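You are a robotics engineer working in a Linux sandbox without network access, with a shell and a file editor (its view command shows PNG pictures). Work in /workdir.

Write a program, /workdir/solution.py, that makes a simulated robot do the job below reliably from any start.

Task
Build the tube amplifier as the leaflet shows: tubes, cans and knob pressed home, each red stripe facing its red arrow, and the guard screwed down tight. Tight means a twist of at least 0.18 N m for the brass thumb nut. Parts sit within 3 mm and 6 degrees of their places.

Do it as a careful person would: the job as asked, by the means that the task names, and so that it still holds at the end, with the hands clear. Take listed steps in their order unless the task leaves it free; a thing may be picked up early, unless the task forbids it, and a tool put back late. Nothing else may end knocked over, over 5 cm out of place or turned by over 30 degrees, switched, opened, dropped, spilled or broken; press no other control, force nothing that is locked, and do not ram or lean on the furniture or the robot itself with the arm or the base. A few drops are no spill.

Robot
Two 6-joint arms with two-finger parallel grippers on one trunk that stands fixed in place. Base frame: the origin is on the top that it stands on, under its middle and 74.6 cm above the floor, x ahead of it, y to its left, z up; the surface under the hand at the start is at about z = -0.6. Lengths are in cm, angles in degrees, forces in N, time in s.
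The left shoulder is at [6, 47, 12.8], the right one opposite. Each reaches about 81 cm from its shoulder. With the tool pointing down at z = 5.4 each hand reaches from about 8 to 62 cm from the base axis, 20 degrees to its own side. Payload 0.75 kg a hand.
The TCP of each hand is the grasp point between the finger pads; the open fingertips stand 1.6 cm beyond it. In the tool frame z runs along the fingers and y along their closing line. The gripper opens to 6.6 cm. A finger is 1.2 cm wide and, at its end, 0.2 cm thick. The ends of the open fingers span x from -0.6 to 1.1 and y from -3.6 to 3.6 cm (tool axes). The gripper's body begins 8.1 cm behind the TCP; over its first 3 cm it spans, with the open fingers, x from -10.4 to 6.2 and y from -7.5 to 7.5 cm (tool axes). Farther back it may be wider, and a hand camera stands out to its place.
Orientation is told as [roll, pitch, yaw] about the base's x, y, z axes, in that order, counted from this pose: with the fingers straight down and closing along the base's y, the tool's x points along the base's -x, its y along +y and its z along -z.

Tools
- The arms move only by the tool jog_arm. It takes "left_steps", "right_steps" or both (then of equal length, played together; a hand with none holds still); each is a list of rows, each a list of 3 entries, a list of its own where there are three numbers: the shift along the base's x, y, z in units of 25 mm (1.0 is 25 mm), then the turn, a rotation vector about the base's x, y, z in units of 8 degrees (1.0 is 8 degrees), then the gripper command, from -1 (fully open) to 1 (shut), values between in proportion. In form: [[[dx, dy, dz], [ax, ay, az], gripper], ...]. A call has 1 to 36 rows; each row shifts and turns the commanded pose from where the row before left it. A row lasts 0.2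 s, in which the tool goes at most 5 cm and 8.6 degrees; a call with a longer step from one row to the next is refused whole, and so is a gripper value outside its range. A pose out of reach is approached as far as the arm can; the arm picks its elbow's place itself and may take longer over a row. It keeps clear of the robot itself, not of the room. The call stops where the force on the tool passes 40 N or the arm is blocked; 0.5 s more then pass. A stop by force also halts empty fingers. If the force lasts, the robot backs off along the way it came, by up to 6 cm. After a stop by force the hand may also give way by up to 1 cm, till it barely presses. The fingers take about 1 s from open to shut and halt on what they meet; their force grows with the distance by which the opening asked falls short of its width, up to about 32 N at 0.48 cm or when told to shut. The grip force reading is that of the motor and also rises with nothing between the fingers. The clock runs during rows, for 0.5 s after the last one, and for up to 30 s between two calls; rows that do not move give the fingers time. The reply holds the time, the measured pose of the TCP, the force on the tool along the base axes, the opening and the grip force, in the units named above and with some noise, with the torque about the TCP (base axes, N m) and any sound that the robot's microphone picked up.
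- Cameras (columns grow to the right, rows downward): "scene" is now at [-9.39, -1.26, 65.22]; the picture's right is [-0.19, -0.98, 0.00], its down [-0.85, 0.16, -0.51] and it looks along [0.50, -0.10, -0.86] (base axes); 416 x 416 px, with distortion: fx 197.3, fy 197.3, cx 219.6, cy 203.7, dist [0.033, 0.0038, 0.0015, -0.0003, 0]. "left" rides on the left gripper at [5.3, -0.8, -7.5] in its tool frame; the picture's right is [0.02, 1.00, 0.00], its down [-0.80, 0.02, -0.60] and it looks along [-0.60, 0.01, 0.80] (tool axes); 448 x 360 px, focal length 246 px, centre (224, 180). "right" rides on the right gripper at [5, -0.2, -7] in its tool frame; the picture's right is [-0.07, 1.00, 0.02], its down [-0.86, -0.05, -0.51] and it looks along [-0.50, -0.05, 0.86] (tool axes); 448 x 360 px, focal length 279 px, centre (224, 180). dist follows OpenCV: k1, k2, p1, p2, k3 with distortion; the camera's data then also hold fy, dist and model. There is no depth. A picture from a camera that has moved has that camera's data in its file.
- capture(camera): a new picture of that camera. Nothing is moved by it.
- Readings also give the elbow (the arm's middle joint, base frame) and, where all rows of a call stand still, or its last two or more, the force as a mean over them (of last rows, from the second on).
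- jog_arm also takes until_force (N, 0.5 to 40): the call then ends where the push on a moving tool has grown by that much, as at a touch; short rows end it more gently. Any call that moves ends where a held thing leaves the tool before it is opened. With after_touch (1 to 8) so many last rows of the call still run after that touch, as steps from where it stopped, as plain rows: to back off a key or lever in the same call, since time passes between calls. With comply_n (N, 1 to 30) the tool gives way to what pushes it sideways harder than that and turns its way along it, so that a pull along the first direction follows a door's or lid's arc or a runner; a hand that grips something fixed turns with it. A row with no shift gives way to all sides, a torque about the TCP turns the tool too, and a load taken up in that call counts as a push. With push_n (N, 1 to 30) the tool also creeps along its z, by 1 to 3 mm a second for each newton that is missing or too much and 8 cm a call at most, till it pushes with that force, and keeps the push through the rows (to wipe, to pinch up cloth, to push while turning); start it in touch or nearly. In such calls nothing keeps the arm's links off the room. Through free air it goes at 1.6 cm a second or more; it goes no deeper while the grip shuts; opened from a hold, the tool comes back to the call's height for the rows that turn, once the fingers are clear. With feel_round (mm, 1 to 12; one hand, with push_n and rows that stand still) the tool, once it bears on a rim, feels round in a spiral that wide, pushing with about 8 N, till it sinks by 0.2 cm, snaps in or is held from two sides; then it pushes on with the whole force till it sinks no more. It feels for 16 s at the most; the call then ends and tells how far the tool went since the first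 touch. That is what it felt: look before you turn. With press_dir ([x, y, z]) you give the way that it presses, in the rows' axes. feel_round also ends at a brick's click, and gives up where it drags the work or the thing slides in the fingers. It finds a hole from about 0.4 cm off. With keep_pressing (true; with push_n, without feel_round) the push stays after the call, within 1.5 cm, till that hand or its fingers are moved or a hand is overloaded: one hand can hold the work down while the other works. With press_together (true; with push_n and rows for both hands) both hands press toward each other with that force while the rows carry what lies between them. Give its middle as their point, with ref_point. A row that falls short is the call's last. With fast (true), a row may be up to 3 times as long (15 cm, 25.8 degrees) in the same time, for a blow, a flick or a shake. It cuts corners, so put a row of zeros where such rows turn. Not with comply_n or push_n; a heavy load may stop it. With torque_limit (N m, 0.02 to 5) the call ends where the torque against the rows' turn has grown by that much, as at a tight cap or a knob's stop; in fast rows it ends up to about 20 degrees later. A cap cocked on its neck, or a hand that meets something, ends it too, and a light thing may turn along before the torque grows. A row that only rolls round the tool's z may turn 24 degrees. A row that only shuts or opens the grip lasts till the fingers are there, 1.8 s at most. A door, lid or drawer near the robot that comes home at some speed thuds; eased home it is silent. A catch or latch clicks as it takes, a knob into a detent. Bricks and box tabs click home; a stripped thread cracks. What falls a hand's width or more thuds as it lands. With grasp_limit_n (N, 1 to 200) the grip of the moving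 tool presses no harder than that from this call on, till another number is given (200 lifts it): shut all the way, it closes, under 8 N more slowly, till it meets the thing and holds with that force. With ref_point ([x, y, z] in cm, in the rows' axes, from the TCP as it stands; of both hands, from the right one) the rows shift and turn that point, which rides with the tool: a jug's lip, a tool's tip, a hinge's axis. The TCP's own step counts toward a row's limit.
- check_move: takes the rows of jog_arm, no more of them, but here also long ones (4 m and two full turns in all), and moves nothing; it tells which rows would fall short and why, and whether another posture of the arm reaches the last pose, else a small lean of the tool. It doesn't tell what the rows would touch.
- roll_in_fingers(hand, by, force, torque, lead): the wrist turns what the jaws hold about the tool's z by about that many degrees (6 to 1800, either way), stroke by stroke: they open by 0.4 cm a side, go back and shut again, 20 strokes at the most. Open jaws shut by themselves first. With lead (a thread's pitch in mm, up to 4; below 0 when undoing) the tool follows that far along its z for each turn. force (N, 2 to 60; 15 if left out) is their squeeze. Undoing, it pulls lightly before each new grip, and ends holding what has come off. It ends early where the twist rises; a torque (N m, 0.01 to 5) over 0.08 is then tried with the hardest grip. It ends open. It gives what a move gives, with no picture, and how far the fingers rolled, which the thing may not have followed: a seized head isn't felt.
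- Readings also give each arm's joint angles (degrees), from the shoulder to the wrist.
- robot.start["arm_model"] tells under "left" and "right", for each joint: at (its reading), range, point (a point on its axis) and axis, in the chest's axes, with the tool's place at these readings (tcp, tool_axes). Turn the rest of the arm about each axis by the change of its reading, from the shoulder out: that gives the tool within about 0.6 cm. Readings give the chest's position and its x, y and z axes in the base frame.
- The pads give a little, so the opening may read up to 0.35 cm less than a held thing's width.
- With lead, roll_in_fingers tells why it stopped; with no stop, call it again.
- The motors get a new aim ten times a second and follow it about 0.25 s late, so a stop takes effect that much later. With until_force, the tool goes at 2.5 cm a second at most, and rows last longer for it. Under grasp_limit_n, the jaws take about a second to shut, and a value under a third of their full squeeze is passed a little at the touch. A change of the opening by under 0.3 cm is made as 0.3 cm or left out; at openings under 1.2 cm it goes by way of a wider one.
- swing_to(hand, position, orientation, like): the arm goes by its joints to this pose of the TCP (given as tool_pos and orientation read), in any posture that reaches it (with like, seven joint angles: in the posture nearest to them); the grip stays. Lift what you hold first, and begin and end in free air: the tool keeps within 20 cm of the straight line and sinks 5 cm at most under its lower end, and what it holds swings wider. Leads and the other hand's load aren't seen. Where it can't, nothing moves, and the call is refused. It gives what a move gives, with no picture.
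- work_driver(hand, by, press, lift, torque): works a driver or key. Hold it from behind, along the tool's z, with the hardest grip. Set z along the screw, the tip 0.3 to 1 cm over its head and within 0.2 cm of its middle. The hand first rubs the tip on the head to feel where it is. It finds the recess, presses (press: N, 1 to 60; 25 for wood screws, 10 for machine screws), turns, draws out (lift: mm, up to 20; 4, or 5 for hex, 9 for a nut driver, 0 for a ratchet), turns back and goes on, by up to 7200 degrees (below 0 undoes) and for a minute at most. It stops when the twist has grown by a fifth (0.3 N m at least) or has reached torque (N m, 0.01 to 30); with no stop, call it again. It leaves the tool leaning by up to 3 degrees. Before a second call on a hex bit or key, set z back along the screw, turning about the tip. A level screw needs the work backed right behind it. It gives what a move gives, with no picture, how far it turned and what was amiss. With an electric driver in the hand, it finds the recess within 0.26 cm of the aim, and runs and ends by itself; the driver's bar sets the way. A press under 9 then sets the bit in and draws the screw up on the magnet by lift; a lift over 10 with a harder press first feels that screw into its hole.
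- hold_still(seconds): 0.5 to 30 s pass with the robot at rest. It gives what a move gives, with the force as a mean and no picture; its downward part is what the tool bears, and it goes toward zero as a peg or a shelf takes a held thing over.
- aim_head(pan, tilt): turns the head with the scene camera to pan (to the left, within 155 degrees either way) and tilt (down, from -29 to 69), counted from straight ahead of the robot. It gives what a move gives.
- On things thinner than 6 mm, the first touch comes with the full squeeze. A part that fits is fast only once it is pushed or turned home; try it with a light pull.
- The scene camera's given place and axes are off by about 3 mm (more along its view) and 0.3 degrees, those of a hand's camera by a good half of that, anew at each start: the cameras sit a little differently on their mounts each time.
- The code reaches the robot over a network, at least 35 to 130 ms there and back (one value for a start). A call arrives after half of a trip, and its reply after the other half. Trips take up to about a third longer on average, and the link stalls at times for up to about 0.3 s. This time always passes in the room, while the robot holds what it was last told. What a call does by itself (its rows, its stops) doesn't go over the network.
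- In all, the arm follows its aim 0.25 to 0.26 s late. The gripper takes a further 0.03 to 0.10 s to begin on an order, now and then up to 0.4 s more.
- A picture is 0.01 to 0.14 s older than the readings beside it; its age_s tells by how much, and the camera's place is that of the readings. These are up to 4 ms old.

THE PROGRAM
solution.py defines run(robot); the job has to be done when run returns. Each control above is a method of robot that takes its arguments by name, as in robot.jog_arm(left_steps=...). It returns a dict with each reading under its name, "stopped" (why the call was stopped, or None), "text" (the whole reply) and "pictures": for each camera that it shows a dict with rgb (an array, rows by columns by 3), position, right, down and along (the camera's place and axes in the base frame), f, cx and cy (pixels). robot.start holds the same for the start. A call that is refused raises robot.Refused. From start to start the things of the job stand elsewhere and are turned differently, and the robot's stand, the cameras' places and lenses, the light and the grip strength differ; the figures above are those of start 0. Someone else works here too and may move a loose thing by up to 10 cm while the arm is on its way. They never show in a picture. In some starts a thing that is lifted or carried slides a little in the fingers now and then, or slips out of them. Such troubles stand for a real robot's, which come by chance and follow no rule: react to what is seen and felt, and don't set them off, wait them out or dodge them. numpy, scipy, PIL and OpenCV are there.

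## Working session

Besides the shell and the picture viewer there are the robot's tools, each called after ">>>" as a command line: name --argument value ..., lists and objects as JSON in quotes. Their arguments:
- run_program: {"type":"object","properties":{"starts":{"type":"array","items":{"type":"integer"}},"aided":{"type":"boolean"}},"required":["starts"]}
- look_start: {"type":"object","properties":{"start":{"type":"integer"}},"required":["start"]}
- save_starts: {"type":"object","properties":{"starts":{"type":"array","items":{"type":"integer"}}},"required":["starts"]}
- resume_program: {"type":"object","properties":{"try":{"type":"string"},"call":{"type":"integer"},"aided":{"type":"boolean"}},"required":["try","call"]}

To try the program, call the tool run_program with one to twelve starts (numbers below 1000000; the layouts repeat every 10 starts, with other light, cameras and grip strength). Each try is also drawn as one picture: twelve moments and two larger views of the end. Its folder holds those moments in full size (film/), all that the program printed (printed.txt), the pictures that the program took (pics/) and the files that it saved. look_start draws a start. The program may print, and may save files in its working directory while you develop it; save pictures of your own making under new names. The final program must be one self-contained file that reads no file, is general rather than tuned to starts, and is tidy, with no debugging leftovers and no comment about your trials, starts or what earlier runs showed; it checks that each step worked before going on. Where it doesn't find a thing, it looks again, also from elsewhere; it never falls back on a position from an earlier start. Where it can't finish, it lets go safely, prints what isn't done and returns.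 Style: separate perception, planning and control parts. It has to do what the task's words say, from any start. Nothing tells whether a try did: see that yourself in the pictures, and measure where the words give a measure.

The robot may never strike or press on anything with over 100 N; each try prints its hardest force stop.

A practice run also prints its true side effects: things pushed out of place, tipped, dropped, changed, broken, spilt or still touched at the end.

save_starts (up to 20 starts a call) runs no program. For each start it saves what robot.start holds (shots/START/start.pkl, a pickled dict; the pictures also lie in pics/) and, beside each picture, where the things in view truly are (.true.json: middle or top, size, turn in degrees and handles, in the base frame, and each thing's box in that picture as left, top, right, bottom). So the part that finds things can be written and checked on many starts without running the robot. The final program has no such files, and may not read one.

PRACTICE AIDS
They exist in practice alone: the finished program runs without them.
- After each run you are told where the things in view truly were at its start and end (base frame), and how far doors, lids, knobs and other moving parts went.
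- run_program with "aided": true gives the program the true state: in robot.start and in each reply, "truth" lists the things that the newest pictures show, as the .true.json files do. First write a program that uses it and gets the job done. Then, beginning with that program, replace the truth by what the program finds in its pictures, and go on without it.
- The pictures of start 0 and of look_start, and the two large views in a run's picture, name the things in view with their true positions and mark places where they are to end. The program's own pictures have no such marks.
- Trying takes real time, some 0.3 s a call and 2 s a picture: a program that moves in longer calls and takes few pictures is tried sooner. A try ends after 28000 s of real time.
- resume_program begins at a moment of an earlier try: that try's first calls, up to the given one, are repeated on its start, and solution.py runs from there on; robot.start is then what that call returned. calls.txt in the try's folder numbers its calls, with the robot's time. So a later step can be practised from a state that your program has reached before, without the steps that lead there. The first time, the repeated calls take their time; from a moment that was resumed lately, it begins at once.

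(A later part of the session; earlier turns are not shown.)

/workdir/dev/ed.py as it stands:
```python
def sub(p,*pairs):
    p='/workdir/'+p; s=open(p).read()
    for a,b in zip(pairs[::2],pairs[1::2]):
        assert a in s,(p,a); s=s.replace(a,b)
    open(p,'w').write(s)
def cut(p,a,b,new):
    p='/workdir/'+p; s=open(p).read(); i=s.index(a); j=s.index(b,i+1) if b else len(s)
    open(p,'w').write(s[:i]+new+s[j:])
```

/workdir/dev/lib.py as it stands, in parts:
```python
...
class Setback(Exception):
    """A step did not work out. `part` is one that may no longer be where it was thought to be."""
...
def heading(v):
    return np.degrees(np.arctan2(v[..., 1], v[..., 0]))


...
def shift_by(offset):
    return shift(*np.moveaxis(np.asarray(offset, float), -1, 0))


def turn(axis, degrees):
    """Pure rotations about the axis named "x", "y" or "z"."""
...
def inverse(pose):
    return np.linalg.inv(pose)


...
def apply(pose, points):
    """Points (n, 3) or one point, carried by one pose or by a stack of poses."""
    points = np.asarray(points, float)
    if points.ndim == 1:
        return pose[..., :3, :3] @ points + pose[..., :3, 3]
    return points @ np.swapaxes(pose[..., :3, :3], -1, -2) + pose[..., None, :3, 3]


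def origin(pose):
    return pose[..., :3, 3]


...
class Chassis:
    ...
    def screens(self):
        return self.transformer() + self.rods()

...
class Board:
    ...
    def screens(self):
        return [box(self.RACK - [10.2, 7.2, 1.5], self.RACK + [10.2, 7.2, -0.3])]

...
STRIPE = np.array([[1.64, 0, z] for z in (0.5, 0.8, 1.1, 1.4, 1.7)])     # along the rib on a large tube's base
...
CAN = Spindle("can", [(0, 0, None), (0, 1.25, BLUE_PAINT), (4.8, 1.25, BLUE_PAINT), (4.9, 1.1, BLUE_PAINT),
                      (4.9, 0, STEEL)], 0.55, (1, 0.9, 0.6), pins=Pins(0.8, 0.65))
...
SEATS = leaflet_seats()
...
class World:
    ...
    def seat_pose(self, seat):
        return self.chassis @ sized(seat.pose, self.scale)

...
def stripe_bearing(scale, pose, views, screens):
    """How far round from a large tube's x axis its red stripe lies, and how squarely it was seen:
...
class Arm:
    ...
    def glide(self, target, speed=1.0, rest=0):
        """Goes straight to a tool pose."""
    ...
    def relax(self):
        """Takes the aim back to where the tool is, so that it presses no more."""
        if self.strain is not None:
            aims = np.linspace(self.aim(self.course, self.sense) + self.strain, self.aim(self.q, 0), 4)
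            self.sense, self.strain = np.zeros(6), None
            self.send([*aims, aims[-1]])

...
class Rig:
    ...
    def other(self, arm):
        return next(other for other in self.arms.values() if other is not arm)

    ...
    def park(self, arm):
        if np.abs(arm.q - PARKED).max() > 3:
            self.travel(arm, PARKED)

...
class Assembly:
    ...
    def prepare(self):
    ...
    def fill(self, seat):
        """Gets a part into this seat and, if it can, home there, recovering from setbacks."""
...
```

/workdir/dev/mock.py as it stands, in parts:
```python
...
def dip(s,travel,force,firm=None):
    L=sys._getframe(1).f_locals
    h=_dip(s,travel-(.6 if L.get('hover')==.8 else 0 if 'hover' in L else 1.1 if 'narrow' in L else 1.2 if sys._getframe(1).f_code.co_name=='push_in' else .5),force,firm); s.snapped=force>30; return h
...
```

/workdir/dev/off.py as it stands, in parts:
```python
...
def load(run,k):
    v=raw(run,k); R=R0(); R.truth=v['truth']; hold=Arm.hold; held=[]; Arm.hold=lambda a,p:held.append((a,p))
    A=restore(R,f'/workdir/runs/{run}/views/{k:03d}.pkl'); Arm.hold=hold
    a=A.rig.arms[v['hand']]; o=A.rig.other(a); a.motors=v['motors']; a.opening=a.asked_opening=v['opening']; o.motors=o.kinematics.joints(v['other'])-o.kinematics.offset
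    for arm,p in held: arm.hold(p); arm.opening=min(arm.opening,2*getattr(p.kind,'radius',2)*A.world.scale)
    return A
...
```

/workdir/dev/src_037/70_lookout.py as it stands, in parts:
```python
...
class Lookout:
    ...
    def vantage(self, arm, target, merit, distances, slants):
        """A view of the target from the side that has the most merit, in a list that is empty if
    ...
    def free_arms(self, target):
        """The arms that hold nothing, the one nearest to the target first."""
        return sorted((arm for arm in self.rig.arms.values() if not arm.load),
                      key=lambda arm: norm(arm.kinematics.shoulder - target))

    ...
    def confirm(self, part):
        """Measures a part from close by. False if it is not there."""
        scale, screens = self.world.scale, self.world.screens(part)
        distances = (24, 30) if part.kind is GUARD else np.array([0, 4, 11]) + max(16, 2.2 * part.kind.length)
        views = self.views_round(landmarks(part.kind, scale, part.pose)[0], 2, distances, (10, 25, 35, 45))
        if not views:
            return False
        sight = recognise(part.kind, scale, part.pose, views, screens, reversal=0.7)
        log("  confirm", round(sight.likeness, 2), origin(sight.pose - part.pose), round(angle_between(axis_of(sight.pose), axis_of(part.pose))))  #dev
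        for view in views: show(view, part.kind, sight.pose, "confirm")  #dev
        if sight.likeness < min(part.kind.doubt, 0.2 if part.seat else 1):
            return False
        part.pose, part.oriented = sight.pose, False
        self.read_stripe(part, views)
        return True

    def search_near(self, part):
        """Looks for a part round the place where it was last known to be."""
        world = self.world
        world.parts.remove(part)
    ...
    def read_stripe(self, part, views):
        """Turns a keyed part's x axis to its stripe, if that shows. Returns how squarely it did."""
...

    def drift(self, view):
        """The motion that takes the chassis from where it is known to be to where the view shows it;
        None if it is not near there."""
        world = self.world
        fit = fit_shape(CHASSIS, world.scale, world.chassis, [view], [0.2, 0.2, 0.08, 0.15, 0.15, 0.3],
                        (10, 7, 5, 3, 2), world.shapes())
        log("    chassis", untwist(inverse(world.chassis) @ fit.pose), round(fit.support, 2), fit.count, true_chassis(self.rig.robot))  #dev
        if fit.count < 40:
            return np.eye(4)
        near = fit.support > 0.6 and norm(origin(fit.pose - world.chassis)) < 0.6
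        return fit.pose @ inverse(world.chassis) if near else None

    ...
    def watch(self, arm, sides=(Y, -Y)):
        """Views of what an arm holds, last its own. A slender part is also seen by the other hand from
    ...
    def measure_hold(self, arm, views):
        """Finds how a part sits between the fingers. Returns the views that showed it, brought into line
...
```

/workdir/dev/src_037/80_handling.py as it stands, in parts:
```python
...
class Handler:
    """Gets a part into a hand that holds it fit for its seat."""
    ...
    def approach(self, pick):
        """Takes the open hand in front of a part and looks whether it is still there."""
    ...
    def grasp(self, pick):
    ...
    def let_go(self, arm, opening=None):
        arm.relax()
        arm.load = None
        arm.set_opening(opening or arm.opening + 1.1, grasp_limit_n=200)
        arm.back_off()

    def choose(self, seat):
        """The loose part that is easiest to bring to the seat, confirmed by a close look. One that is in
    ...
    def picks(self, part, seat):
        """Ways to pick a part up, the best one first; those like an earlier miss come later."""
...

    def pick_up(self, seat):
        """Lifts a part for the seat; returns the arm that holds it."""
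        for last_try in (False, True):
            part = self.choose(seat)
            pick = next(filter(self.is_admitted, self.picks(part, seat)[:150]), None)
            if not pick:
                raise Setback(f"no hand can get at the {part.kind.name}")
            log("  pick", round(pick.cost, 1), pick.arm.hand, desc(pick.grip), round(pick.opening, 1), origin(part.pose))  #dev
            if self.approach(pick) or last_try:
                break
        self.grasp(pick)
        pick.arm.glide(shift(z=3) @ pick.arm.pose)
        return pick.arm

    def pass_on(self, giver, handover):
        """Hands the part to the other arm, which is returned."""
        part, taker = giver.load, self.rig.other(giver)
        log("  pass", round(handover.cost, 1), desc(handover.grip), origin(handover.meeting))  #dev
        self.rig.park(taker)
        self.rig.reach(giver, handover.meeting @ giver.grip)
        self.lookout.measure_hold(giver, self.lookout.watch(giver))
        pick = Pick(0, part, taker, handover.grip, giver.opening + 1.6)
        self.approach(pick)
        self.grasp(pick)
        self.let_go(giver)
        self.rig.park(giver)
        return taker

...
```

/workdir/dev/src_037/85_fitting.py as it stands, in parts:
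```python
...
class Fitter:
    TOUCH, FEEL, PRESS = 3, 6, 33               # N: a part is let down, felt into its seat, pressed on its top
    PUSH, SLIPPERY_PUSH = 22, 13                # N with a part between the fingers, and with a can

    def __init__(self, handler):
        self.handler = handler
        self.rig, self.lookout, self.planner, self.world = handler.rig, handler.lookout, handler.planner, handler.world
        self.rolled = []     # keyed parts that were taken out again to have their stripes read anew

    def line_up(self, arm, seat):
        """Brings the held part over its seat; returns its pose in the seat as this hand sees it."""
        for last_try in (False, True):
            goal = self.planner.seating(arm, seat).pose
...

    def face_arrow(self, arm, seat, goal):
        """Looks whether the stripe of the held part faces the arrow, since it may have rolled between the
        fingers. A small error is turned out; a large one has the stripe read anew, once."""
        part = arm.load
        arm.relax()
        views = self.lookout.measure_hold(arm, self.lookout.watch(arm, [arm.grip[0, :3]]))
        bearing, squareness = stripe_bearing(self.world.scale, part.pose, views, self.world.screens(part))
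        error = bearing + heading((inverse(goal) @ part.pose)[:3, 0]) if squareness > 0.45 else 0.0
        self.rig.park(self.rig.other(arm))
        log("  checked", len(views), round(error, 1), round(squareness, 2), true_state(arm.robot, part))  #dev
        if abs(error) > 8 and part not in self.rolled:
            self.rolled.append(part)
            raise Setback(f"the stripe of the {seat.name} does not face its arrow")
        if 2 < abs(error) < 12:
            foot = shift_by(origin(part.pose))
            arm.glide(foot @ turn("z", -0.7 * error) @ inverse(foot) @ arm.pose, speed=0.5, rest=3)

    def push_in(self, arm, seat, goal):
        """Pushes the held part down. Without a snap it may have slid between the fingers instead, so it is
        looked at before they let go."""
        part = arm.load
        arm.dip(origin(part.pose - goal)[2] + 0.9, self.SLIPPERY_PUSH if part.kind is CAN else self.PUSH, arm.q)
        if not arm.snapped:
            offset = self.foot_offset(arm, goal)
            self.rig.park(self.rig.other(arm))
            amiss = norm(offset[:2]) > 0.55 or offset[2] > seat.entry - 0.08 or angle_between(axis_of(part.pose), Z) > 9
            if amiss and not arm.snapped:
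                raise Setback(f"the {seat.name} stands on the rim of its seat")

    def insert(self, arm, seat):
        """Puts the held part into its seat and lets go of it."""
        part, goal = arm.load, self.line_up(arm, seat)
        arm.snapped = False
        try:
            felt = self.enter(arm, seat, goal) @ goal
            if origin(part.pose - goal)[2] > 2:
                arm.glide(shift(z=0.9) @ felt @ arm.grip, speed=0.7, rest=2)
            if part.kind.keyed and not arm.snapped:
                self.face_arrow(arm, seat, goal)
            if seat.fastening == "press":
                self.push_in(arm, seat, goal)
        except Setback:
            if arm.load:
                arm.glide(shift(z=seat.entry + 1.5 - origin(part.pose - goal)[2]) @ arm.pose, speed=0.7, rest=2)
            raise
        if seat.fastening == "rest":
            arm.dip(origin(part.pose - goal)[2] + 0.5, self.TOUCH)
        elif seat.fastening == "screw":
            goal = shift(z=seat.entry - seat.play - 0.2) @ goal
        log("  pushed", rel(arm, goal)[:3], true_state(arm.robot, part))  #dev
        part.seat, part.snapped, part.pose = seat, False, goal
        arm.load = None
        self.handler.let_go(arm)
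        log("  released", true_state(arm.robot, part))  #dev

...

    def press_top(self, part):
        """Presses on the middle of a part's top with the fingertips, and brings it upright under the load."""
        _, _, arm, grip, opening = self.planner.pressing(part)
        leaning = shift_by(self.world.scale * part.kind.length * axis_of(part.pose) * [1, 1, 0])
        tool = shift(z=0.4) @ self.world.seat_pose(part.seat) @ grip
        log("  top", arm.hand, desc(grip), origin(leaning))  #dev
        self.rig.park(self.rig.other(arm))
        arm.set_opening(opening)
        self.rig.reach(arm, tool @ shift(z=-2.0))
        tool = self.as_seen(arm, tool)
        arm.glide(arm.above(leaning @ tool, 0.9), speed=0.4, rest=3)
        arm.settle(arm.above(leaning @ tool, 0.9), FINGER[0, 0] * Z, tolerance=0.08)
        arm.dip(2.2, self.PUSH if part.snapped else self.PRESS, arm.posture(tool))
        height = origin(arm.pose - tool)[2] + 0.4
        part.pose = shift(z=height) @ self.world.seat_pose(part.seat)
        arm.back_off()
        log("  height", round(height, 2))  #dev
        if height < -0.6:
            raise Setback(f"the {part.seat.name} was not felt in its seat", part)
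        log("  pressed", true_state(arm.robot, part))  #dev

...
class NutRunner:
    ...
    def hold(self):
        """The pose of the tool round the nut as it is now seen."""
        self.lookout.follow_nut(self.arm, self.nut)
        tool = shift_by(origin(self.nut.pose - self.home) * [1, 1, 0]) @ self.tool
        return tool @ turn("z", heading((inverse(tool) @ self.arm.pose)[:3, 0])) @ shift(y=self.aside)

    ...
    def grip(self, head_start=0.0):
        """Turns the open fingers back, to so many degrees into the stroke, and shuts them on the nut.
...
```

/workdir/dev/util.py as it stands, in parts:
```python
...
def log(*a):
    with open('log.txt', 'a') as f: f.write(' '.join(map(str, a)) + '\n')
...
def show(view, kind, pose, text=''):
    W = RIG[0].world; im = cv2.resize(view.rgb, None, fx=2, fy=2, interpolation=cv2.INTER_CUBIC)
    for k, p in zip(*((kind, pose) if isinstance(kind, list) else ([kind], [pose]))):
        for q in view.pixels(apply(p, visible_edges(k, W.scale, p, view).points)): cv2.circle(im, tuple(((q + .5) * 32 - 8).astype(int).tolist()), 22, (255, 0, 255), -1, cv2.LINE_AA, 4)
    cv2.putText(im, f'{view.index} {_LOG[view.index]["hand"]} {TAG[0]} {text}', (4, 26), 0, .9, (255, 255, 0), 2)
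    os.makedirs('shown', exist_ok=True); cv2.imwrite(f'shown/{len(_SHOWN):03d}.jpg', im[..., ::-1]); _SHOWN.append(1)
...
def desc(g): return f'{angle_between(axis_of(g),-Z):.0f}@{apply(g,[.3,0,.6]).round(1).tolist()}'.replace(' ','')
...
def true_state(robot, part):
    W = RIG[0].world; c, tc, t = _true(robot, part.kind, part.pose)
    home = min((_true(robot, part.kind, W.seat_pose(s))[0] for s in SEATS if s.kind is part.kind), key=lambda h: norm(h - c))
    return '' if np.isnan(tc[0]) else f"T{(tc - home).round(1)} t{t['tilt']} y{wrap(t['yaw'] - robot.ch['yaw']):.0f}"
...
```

```bash
cd /workdir; cat dev/e22.py dev/e13.py; cat src/26_world.py src/62_rig.py; sed -n '575,640p' runs/037_start100/calls.txt | awk '{printf "%s:%s ", $1, substr($4,1,3)}'; cat dev/pc.py; python3 dev/pc.py 037_start100 649
```

```text
@guarded
def run(robot):
    A = restore(robot, '/workdir/runs/033_start88/views/097.pkl'); W = A.world; L = A.lookout; rig = A.rig; P = A.fitter.planner
    def read(part, arms):
        part.pose = W.seat_pose(part.seat); spot = apply(part.pose, W.scale * STRIPE.mean(0))
        for arm in arms:
            rig.park(rig.other(arm))
            views = L.vantage(arm, spot, lambda ways: 6 * np.minimum(ways @ part.pose[:3, 0], .6) - 3 * np.abs(ways @ part.pose[:3, 1]), (16, 20, 25), (10, 20, 30, 45))
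            for v in views:
                show(v, part.kind, part.pose, 'stripe')
                log('READ', part.seat.name, arm.hand, unit(v.eye - spot) @ part.pose[:3, :3], np.round(stripe_bearing(W.scale, part.pose, views, W.screens(part)), 2), true_state(robot, part))
    def take(part):
        none = np.where(np.isfinite(P.grips(part.kind).seating), P.grips(part.kind).seating, np.inf)
        pick = next(filter(A.handler.is_admitted, P.picks(part, {arm: none for arm in P.arms})))
        log('pick', pick.arm.hand, desc(pick.grip), pick.cost, pick.opening)
        A.handler.approach(pick); A.handler.grasp(pick); return pick.arm
    tubes = [W.occupant(s) for s in SEATS[2:4]]
    for part in tubes: read(part, list(rig.arms.values()))
    for sign in (1, -1):
        arm = take(part); start = arm.pose; foot = shift_by(origin(part.pose))
        log('held', true_state(robot, part))
        for a in range(2, 11, 2):
            arm.follow([arm.posture(foot @ turn('z', sign * a) @ inverse(foot) @ start)], .5, 3, np.zeros(6))
            log('turn', a, untwist(arm.pose @ inverse(start))[5].round(1), arm.torque, true_state(robot, part), true_chassis(robot))
        A.handler.let_go(arm); log('free', true_state(robot, part))
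        read(part, [arm])
    arm = take(part); q = arm.q; z = origin(arm.pose)[2]
    for h in np.arange(.4, 4.1, .4):
        arm.follow([arm.lifted(q, h)], .3, 3, np.zeros(6))
        log('pull', round(h, 1), round(origin(arm.pose)[2] - z, 2), arm.reply[arm.hand + '_force'], true_state(robot, part), true_chassis(robot), robot.ch['tilt'])
        if origin(arm.pose)[2] - z > 1.2: break
_run = run
@guarded
def run(robot):
    _run(robot); W = RIG[0].world
    log('END', robot.n, robot.clock, [s.name for s in SEATS if not (W.occupant(s) and W.occupant(s).home)])
# ======================================================================================
# Models: what is known of the work
# ======================================================================================

# how far a part's foot is beside and above its place, and by how much the part leans
Misfit = namedtuple("Misfit", "aside above lean")


@dataclass(eq=False)
class Part:
    kind: object
    pose: np.ndarray
    seat: Seat = None           # where it has been put in
    snapped: bool = False       # it has been heard to snap in there
    home: bool = False          # it has been made sure to be home there
    oriented: bool = False      # its x axis is known to point at its stripe

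    @property
    def yields(self):
        """Whether a finger may brush it without harm."""
        return not self.seat and (self.kind.squat or self.kind is GUARD or abs(self.pose[2, 2]) < 0.6)


@dataclass
class World:
    scale: float
    chassis: np.ndarray
    board: np.ndarray
    parts: list = field(default_factory=list)

    def placed(self, solids, pose):
        return [solid.scaled(self.scale).moved(pose) for solid in solids]

    def shape_of(self, part):
        return self.placed(part.kind.solids(), part.pose)

    def balls_of(self, part):
        return self.scale * part.kind.balls()

    def seat_pose(self, seat):
        return self.chassis @ sized(seat.pose, self.scale)

    def move_chassis(self, pose):
        for part in self.parts:
            if part.seat:
                part.pose = pose @ inverse(self.chassis) @ part.pose
        self.chassis = pose

    def misfit(self, part, seat):
        """How a part sits in a seat, however it is turned there."""
        poses = inverse(self.seat_pose(seat)) @ part.pose @ sized(part.kind.symmetries(), self.scale)
        feet = self.scale * part.kind.leads() * [1, 1, 0]
        offsets, leans = apply(poses, feet) - feet, angle_between(axis_of(poses), Z)
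        best = np.argmin(norm(offsets).max(1) + leans / 30)
        return Misfit(norm(offsets[best, :, :2]).max(), offsets[best, :, 2].max(), leans[best])

    def has_entered(self, part, seat):
        aside, above, lean = self.misfit(part, seat)
        return aside < 0.85 and above < min(seat.entry - 0.2, 1.0) and lean < 20

    def is_on_chassis(self, part):
        return self.placed([CHASSIS.body()], self.chassis)[0].distance(origin(part.pose) - 3.5 * Z) < 0

    def occupant(self, seat):
        return next((part for part in self.parts if part.seat is seat), None)

    def loose(self, kind):
        return [part for part in self.parts if part.kind is kind and not part.seat]

    def shapes(self, *ignored):
        return [solid for part in self.parts if part not in ignored for solid in self.shape_of(part)]

    def fixtures(self):
        return self.placed(BOARD.solids(), self.board) + self.placed(CHASSIS.solids(), self.chassis)

    def obstacles(self, *ignored):
        return STAND + self.fixtures() + self.shapes(*ignored)

    def screens(self, *ignored):
        """What may hide a part from a camera."""
        return (self.placed([CHASSIS.body(), *CHASSIS.screens()], self.chassis)
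                + self.placed(BOARD.screens(), self.board) + self.shapes(*ignored))

    def clutter(self, points, ways):
        """How ill things at these points stand out when seen from along the ways: 0 against the
        felt, more against the table, and 1 against anything else."""
        behind = points - ways * (points[..., 2:] - origin(self.board)[2]) / np.maximum(ways[..., 2:], 0.01)
        felt = self.placed(BOARD.levels(), self.board)[1].distance(behind) < 0.1
        busy = (np.abs(behind[:, 0] - 31) > 25) | (np.abs(behind[:, 1]) > 45)
        for solid in self.screens():
            busy |= solid.grown(1.5).hides(behind, points - 4 * ways)
        return np.where(busy, 1.0, np.where(felt, 0.0, 0.25))

    def rack_holes(self):
        return apply(self.board, self.scale * (BOARD.RACK + np.array(BOARD.HOLES) * [1, 1, 0]))

    def ground(self, points):
        """The height of the table, board, rack or chassis under each point."""
        heights = np.full(points.shape[:-1], -np.inf)
        for level in self.placed(BOARD.levels()[:3], self.board) + self.placed([CHASSIS.body()], self.chassis):
            inside = (np.abs((points - origin(level.pose)) @ level.pose[:3, :2]) < level.half[:2]).all(-1)
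            heights = np.where(inside, origin(level.pose)[2] + level.half[2], heights)
        return heights
class Rig:
    """Both arms, moved clear of the work and of each other."""

    def __init__(self, robot):
        self.robot = robot
        self.arms = {hand: Arm(robot, hand) for hand in HANDS}
        self.world = None
        self.unexplored = []

    def other(self, arm):
        return next(other for other in self.arms.values() if other is not arm)

    def holder(self):
        return next((arm for arm in self.arms.values() if arm.load), None)

    def space(self, arm):
        other = self.other(arm)
        solids = self.world.obstacles(arm.load) + self.unexplored + arm_solids(other.kinematics, other.q)
        load = arm.load and carry(inverse(arm.grip), self.world.balls_of(arm.load))
        return Space(arm.kinematics, solids, max(arm.opening, arm.asked_opening), load)

    def way_to(self, arm, goal):
        """Joint waypoints to the goal that are free and that the robot admits, or None."""
        space = self.space(arm)
        for stations in ([arm.q, goal], [arm.q, PARKED, goal]):
            legs = [space.route(start, end) for start, end in zip(stations, stations[1:])]
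            if any(leg is None for leg in legs):
                break
            if arm.admits(np.concatenate(legs)):
                return np.concatenate(legs)
        return None

    def travel(self, arm, *goals):
        """Takes an arm to the first of these sets of joint angles to which there is a way."""
        arm.command = None
        for _ in range(3):
            way = next((way for goal in goals if (way := self.way_to(arm, goal)) is not None), None)
            if way is None:
                raise Setback(f"the {arm.hand} arm found no free way")
            arm.follow(way, rest=3)
            miss = untwist(inverse(arm.pose) @ arm.kinematics.tool(way[-1]))
            if norm(miss[:3]) < 1.5 and norm(miss[3:]) < 4 and np.abs(arm.q - way[-1]).max() < 12:
                return
            if arm.hindrance not in ("", "out of reach") and not arm.startled:
                break
        raise Setback(f"the {arm.hand} arm was held up on its way")

    def reach(self, arm, tool):
        self.travel(arm, arm.posture(tool))

    def park(self, arm):
        if np.abs(arm.q - PARKED).max() > 3:
            self.travel(arm, PARKED)

    def park_both(self):
        for arm in self.arms.values():
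            self.park(arm)
575:jog 576:che 577:jog 578:cap 579:jog 580:jog 581:jog 582:jog 583:jog 584:jog 585:jog 586:jog 587:jog 588:jog 589:jog 590:jog 591:jog 592:jog 593:jog 594:jog 595:jog 596:che 597:jog 598:cap 599:hol 600:cap 601:che 602:jog 603:jog 604:jog 605:jog 606:jog 607:jog 608:jog 609:jog 610:jog 611:jog 612:jog 613:jog 614:jog 615:che 616:jog 617:cap 618:che 619:jog 620:che 621:jog 622:cap 623:che 624:jog 625:cap 626:jog 627:che 628:che 629:jog 630:cap 631:jog 632:jog 633:jog 634:jog 635:che 636:jog 637:che 638:jog 639:cap 640:cap """picture number -> call number"""
import sys,glob,os
run,a,b=sys.argv[1],int(sys.argv[2]),int(sys.argv[3])
caps=[(int(l.split()[0]),l.split()[1]) for l in open(f'/workdir/runs/{run}/calls.txt') if 'capture' in l]
fs=sorted((int(os.path.basename(f).split('_')[0]),os.path.basename(f)) for f in glob.glob(f'/workdir/runs/{run}/pics/*.png'))[3:]
print(len(caps),len(fs),' '.join(f'{n}{f.split("_")[1][0]}={c}' for (n,f),(c,t) in zip(fs,caps) if a<=n<=b))Traceback (most recent call last):
  File "/workdir/dev/pc.py", line 3, in <module>
    run,a,b=sys.argv[1],int(sys.argv[2]),int(sys.argv[3])
                                             ~~~~~~~~^^^
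IndexError: list index out of range
```

```bash
cd /workdir; python3 - <<'E'
import sys; sys.path.insert(0,'/workdir/dev')
from ed import *
cut('src/85_fitting.py','    def face_arrow(self','        if not arm.snapped:\n            offset = self.foot_offset','''    def faces_arrow(self, arm, goal):
        """Whether the stripe of the held part is seen to face the arrow. It may have rolled between the fingers."""
        part = arm.load
        arm.relax()
        views = self.lookout.measure_hold(arm, self.lookout.watch(arm, [arm.grip[0, :3]]))
        bearing, squareness = stripe_bearing(self.world.scale, part.pose, views, self.world.screens(part))
        self.rig.park(self.rig.other(arm))
        log("  checked", len(views), round(bearing + heading((inverse(goal) @ part.pose)[:3, 0]), 1), round(squareness, 2), true_state(arm.robot, part))  #dev
        return squareness > 0.6 and abs(bearing + heading((inverse(goal) @ part.pose)[:3, 0])) < self.ASKEW

    def push_in(self, arm, seat, goal):
        """Pushes the held part down; only lightly if it may yet have to be turned. Without a snap it may have
        slid between the fingers instead, so it is looked at before they let go."""
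        part = arm.load
        force = self.SLIPPERY_PUSH if part.kind is CAN else self.PUSH
        if part.kind.keyed and not arm.snapped and not self.faces_arrow(arm, goal):
            force = self.TOUCH
        arm.dip(origin(part.pose - goal)[2] + 0.9, force, arm.q)
''')
sub('src/85_fitting.py','''            if part.kind.keyed and not arm.snapped:
                self.face_arrow(arm, seat, goal)
''','',
'''    PUSH, SLIPPERY_PUSH = 22, 13                # N with a part between the fingers, and with a can
''','''    PUSH, SLIPPERY_PUSH = 22, 13                # N with a part between the fingers, and with a can
    ASKEW, ASTRAY = 2.2, 30                     # degrees off its arrow at which a stripe is turned, or sought anew
''',
'''                return True
            self.press_top(part)
''','''                return True
            if part.kind.keyed:
                self.turn_to_arrow(part)
            self.press_top(part)
''',
'''    def press_top(self, part):
''','''    def turn_to_arrow(self, part):
        """Turns a keyed part that stands loose in its seat till its stripe is seen to face the arrow.
        If the stripe is nowhere near there, the part is fitted anew, once."""
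        for _ in range(4):
            error = self.lookout.stripe_error(part)
            log("  standing", round(error, 1), true_state(self.rig.robot, part))  #dev
            if not self.ASKEW < abs(error) < self.ASTRAY:
                break
            self.handler.turn_in_seat(part, -error)
        if abs(error) > self.ASTRAY and part not in self.rolled:
            self.rolled.append(part)
            part.seat = None
            raise Setback(f"the stripe of the {part.kind.name} does not face its arrow")

    def press_top(self, part):
''')
sub('src/80_handling.py','''    def pick_up(self, seat):
''','''    def best_pick(self, part, seat):
        pick = next(filter(self.is_admitted, self.picks(part, seat)[:150]), None)
        if not pick:
            raise Setback(f"no hand can get at the {part.kind.name}")
        log("  pick", round(pick.cost, 1), pick.arm.hand, desc(pick.grip), round(pick.opening, 1), origin(part.pose))  #dev
        return pick

    def pick_up(self, seat):
''','''            part = self.choose(seat)
            pick = next(filter(self.is_admitted, self.picks(part, seat)[:150]), None)
            if not pick:
                raise Setback(f"no hand can get at the {part.kind.name}")
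            log("  pick", round(pick.cost, 1), pick.arm.hand, desc(pick.grip), round(pick.opening, 1), origin(part.pose))  #dev
''','''            pick = self.best_pick(self.choose(seat), seat)
''','''    def pass_on(self, giver, handover):
''','''    def turn_in_seat(self, part, angle):
        """Takes hold of a part that stands loose in its seat, turns it there by the angle, and lets go."""
        pick = self.best_pick(part, part.seat)
        self.approach(pick)
        standing, foot = part.pose, shift_by(origin(part.pose))
        self.grasp(pick)
        try:
            pick.arm.glide(foot @ turn("z", angle) @ inverse(foot) @ pick.arm.pose, speed=0.5, rest=3)
        finally:
            self.let_go(pick.arm)
        part.pose = standing @ turn("z", angle)

    def pass_on(self, giver, handover):
''')
sub('src/70_lookout.py','''    def drift(self, view):
''','''    def stripe_error(self, part):
        """How far the stripe of a part that stands in its seat is turned from the arrow; half a turn if it
        does not show from that side."""
        place = self.world.seat_pose(part.seat)
        spot = apply(place, self.world.scale * STRIPE.mean(0))

        def merit(ways):
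            return 6 * np.minimum(ways @ place[:3, 0], 0.6) - 3 * np.abs(ways @ place[:3, 1])

        for arm in self.free_arms(spot):
            self.rig.park(self.rig.other(arm))
            views = self.vantage(arm, spot, merit, (16, 20, 25), (10, 20, 30, 45))
            for view in views: show(view, part.kind, part.pose, "stripe"); log("    from", arm.hand, (view.eye - spot) @ place[:3, :3])  #dev
            if self.read_stripe(part, views) > 0.5:
                return heading((inverse(place) @ part.pose)[:3, 0])
        return 180.0

    def drift(self, view):
''')
E
cat > dev/e23.py <<'E'
ALL = list(SEATS)
_find = Handler.find_stripe
_rng = np.random.default_rng()
def _wrong(self, arm):
    _find(self, arm); a = _rng.choice([-12, -8, -5, -3, 3, 5, 8, 12]); log('INJECT', a)
    arm.load.pose = arm.load.pose @ turn('z', a); arm.hold(arm.load)
Handler.find_stripe = _wrong
@guarded
def run(robot):
    A = Assembly(robot); A.prepare()
    for seat in SEATS[2:4]: A.fill(seat)
    log('END', robot.n, robot.clock)
E
./build.sh && python3 dev/lint.py; ./build.sh dev/util.py dev/e13.py && timeout 500 python3 dev/mock.py 2 | tail -20; ./build.sh dev/util.py dev/e23.py
```

```text
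unused local skin 642 {'eye'}
3082 lines; over 120: 0 max 120
triple blanks []
2: caP5.3H.H... caP6.2H... laP5.5H.H....... laP3.4H...... smP3.8H... smP3.2H... knP0.7... piP1.8.. piP0.8.. guP1.9.. thP1.1..S['left', '270.0', '0'] thP1.5..S['right', '270.0', '1'] | 1073 1636 cpu 59
```

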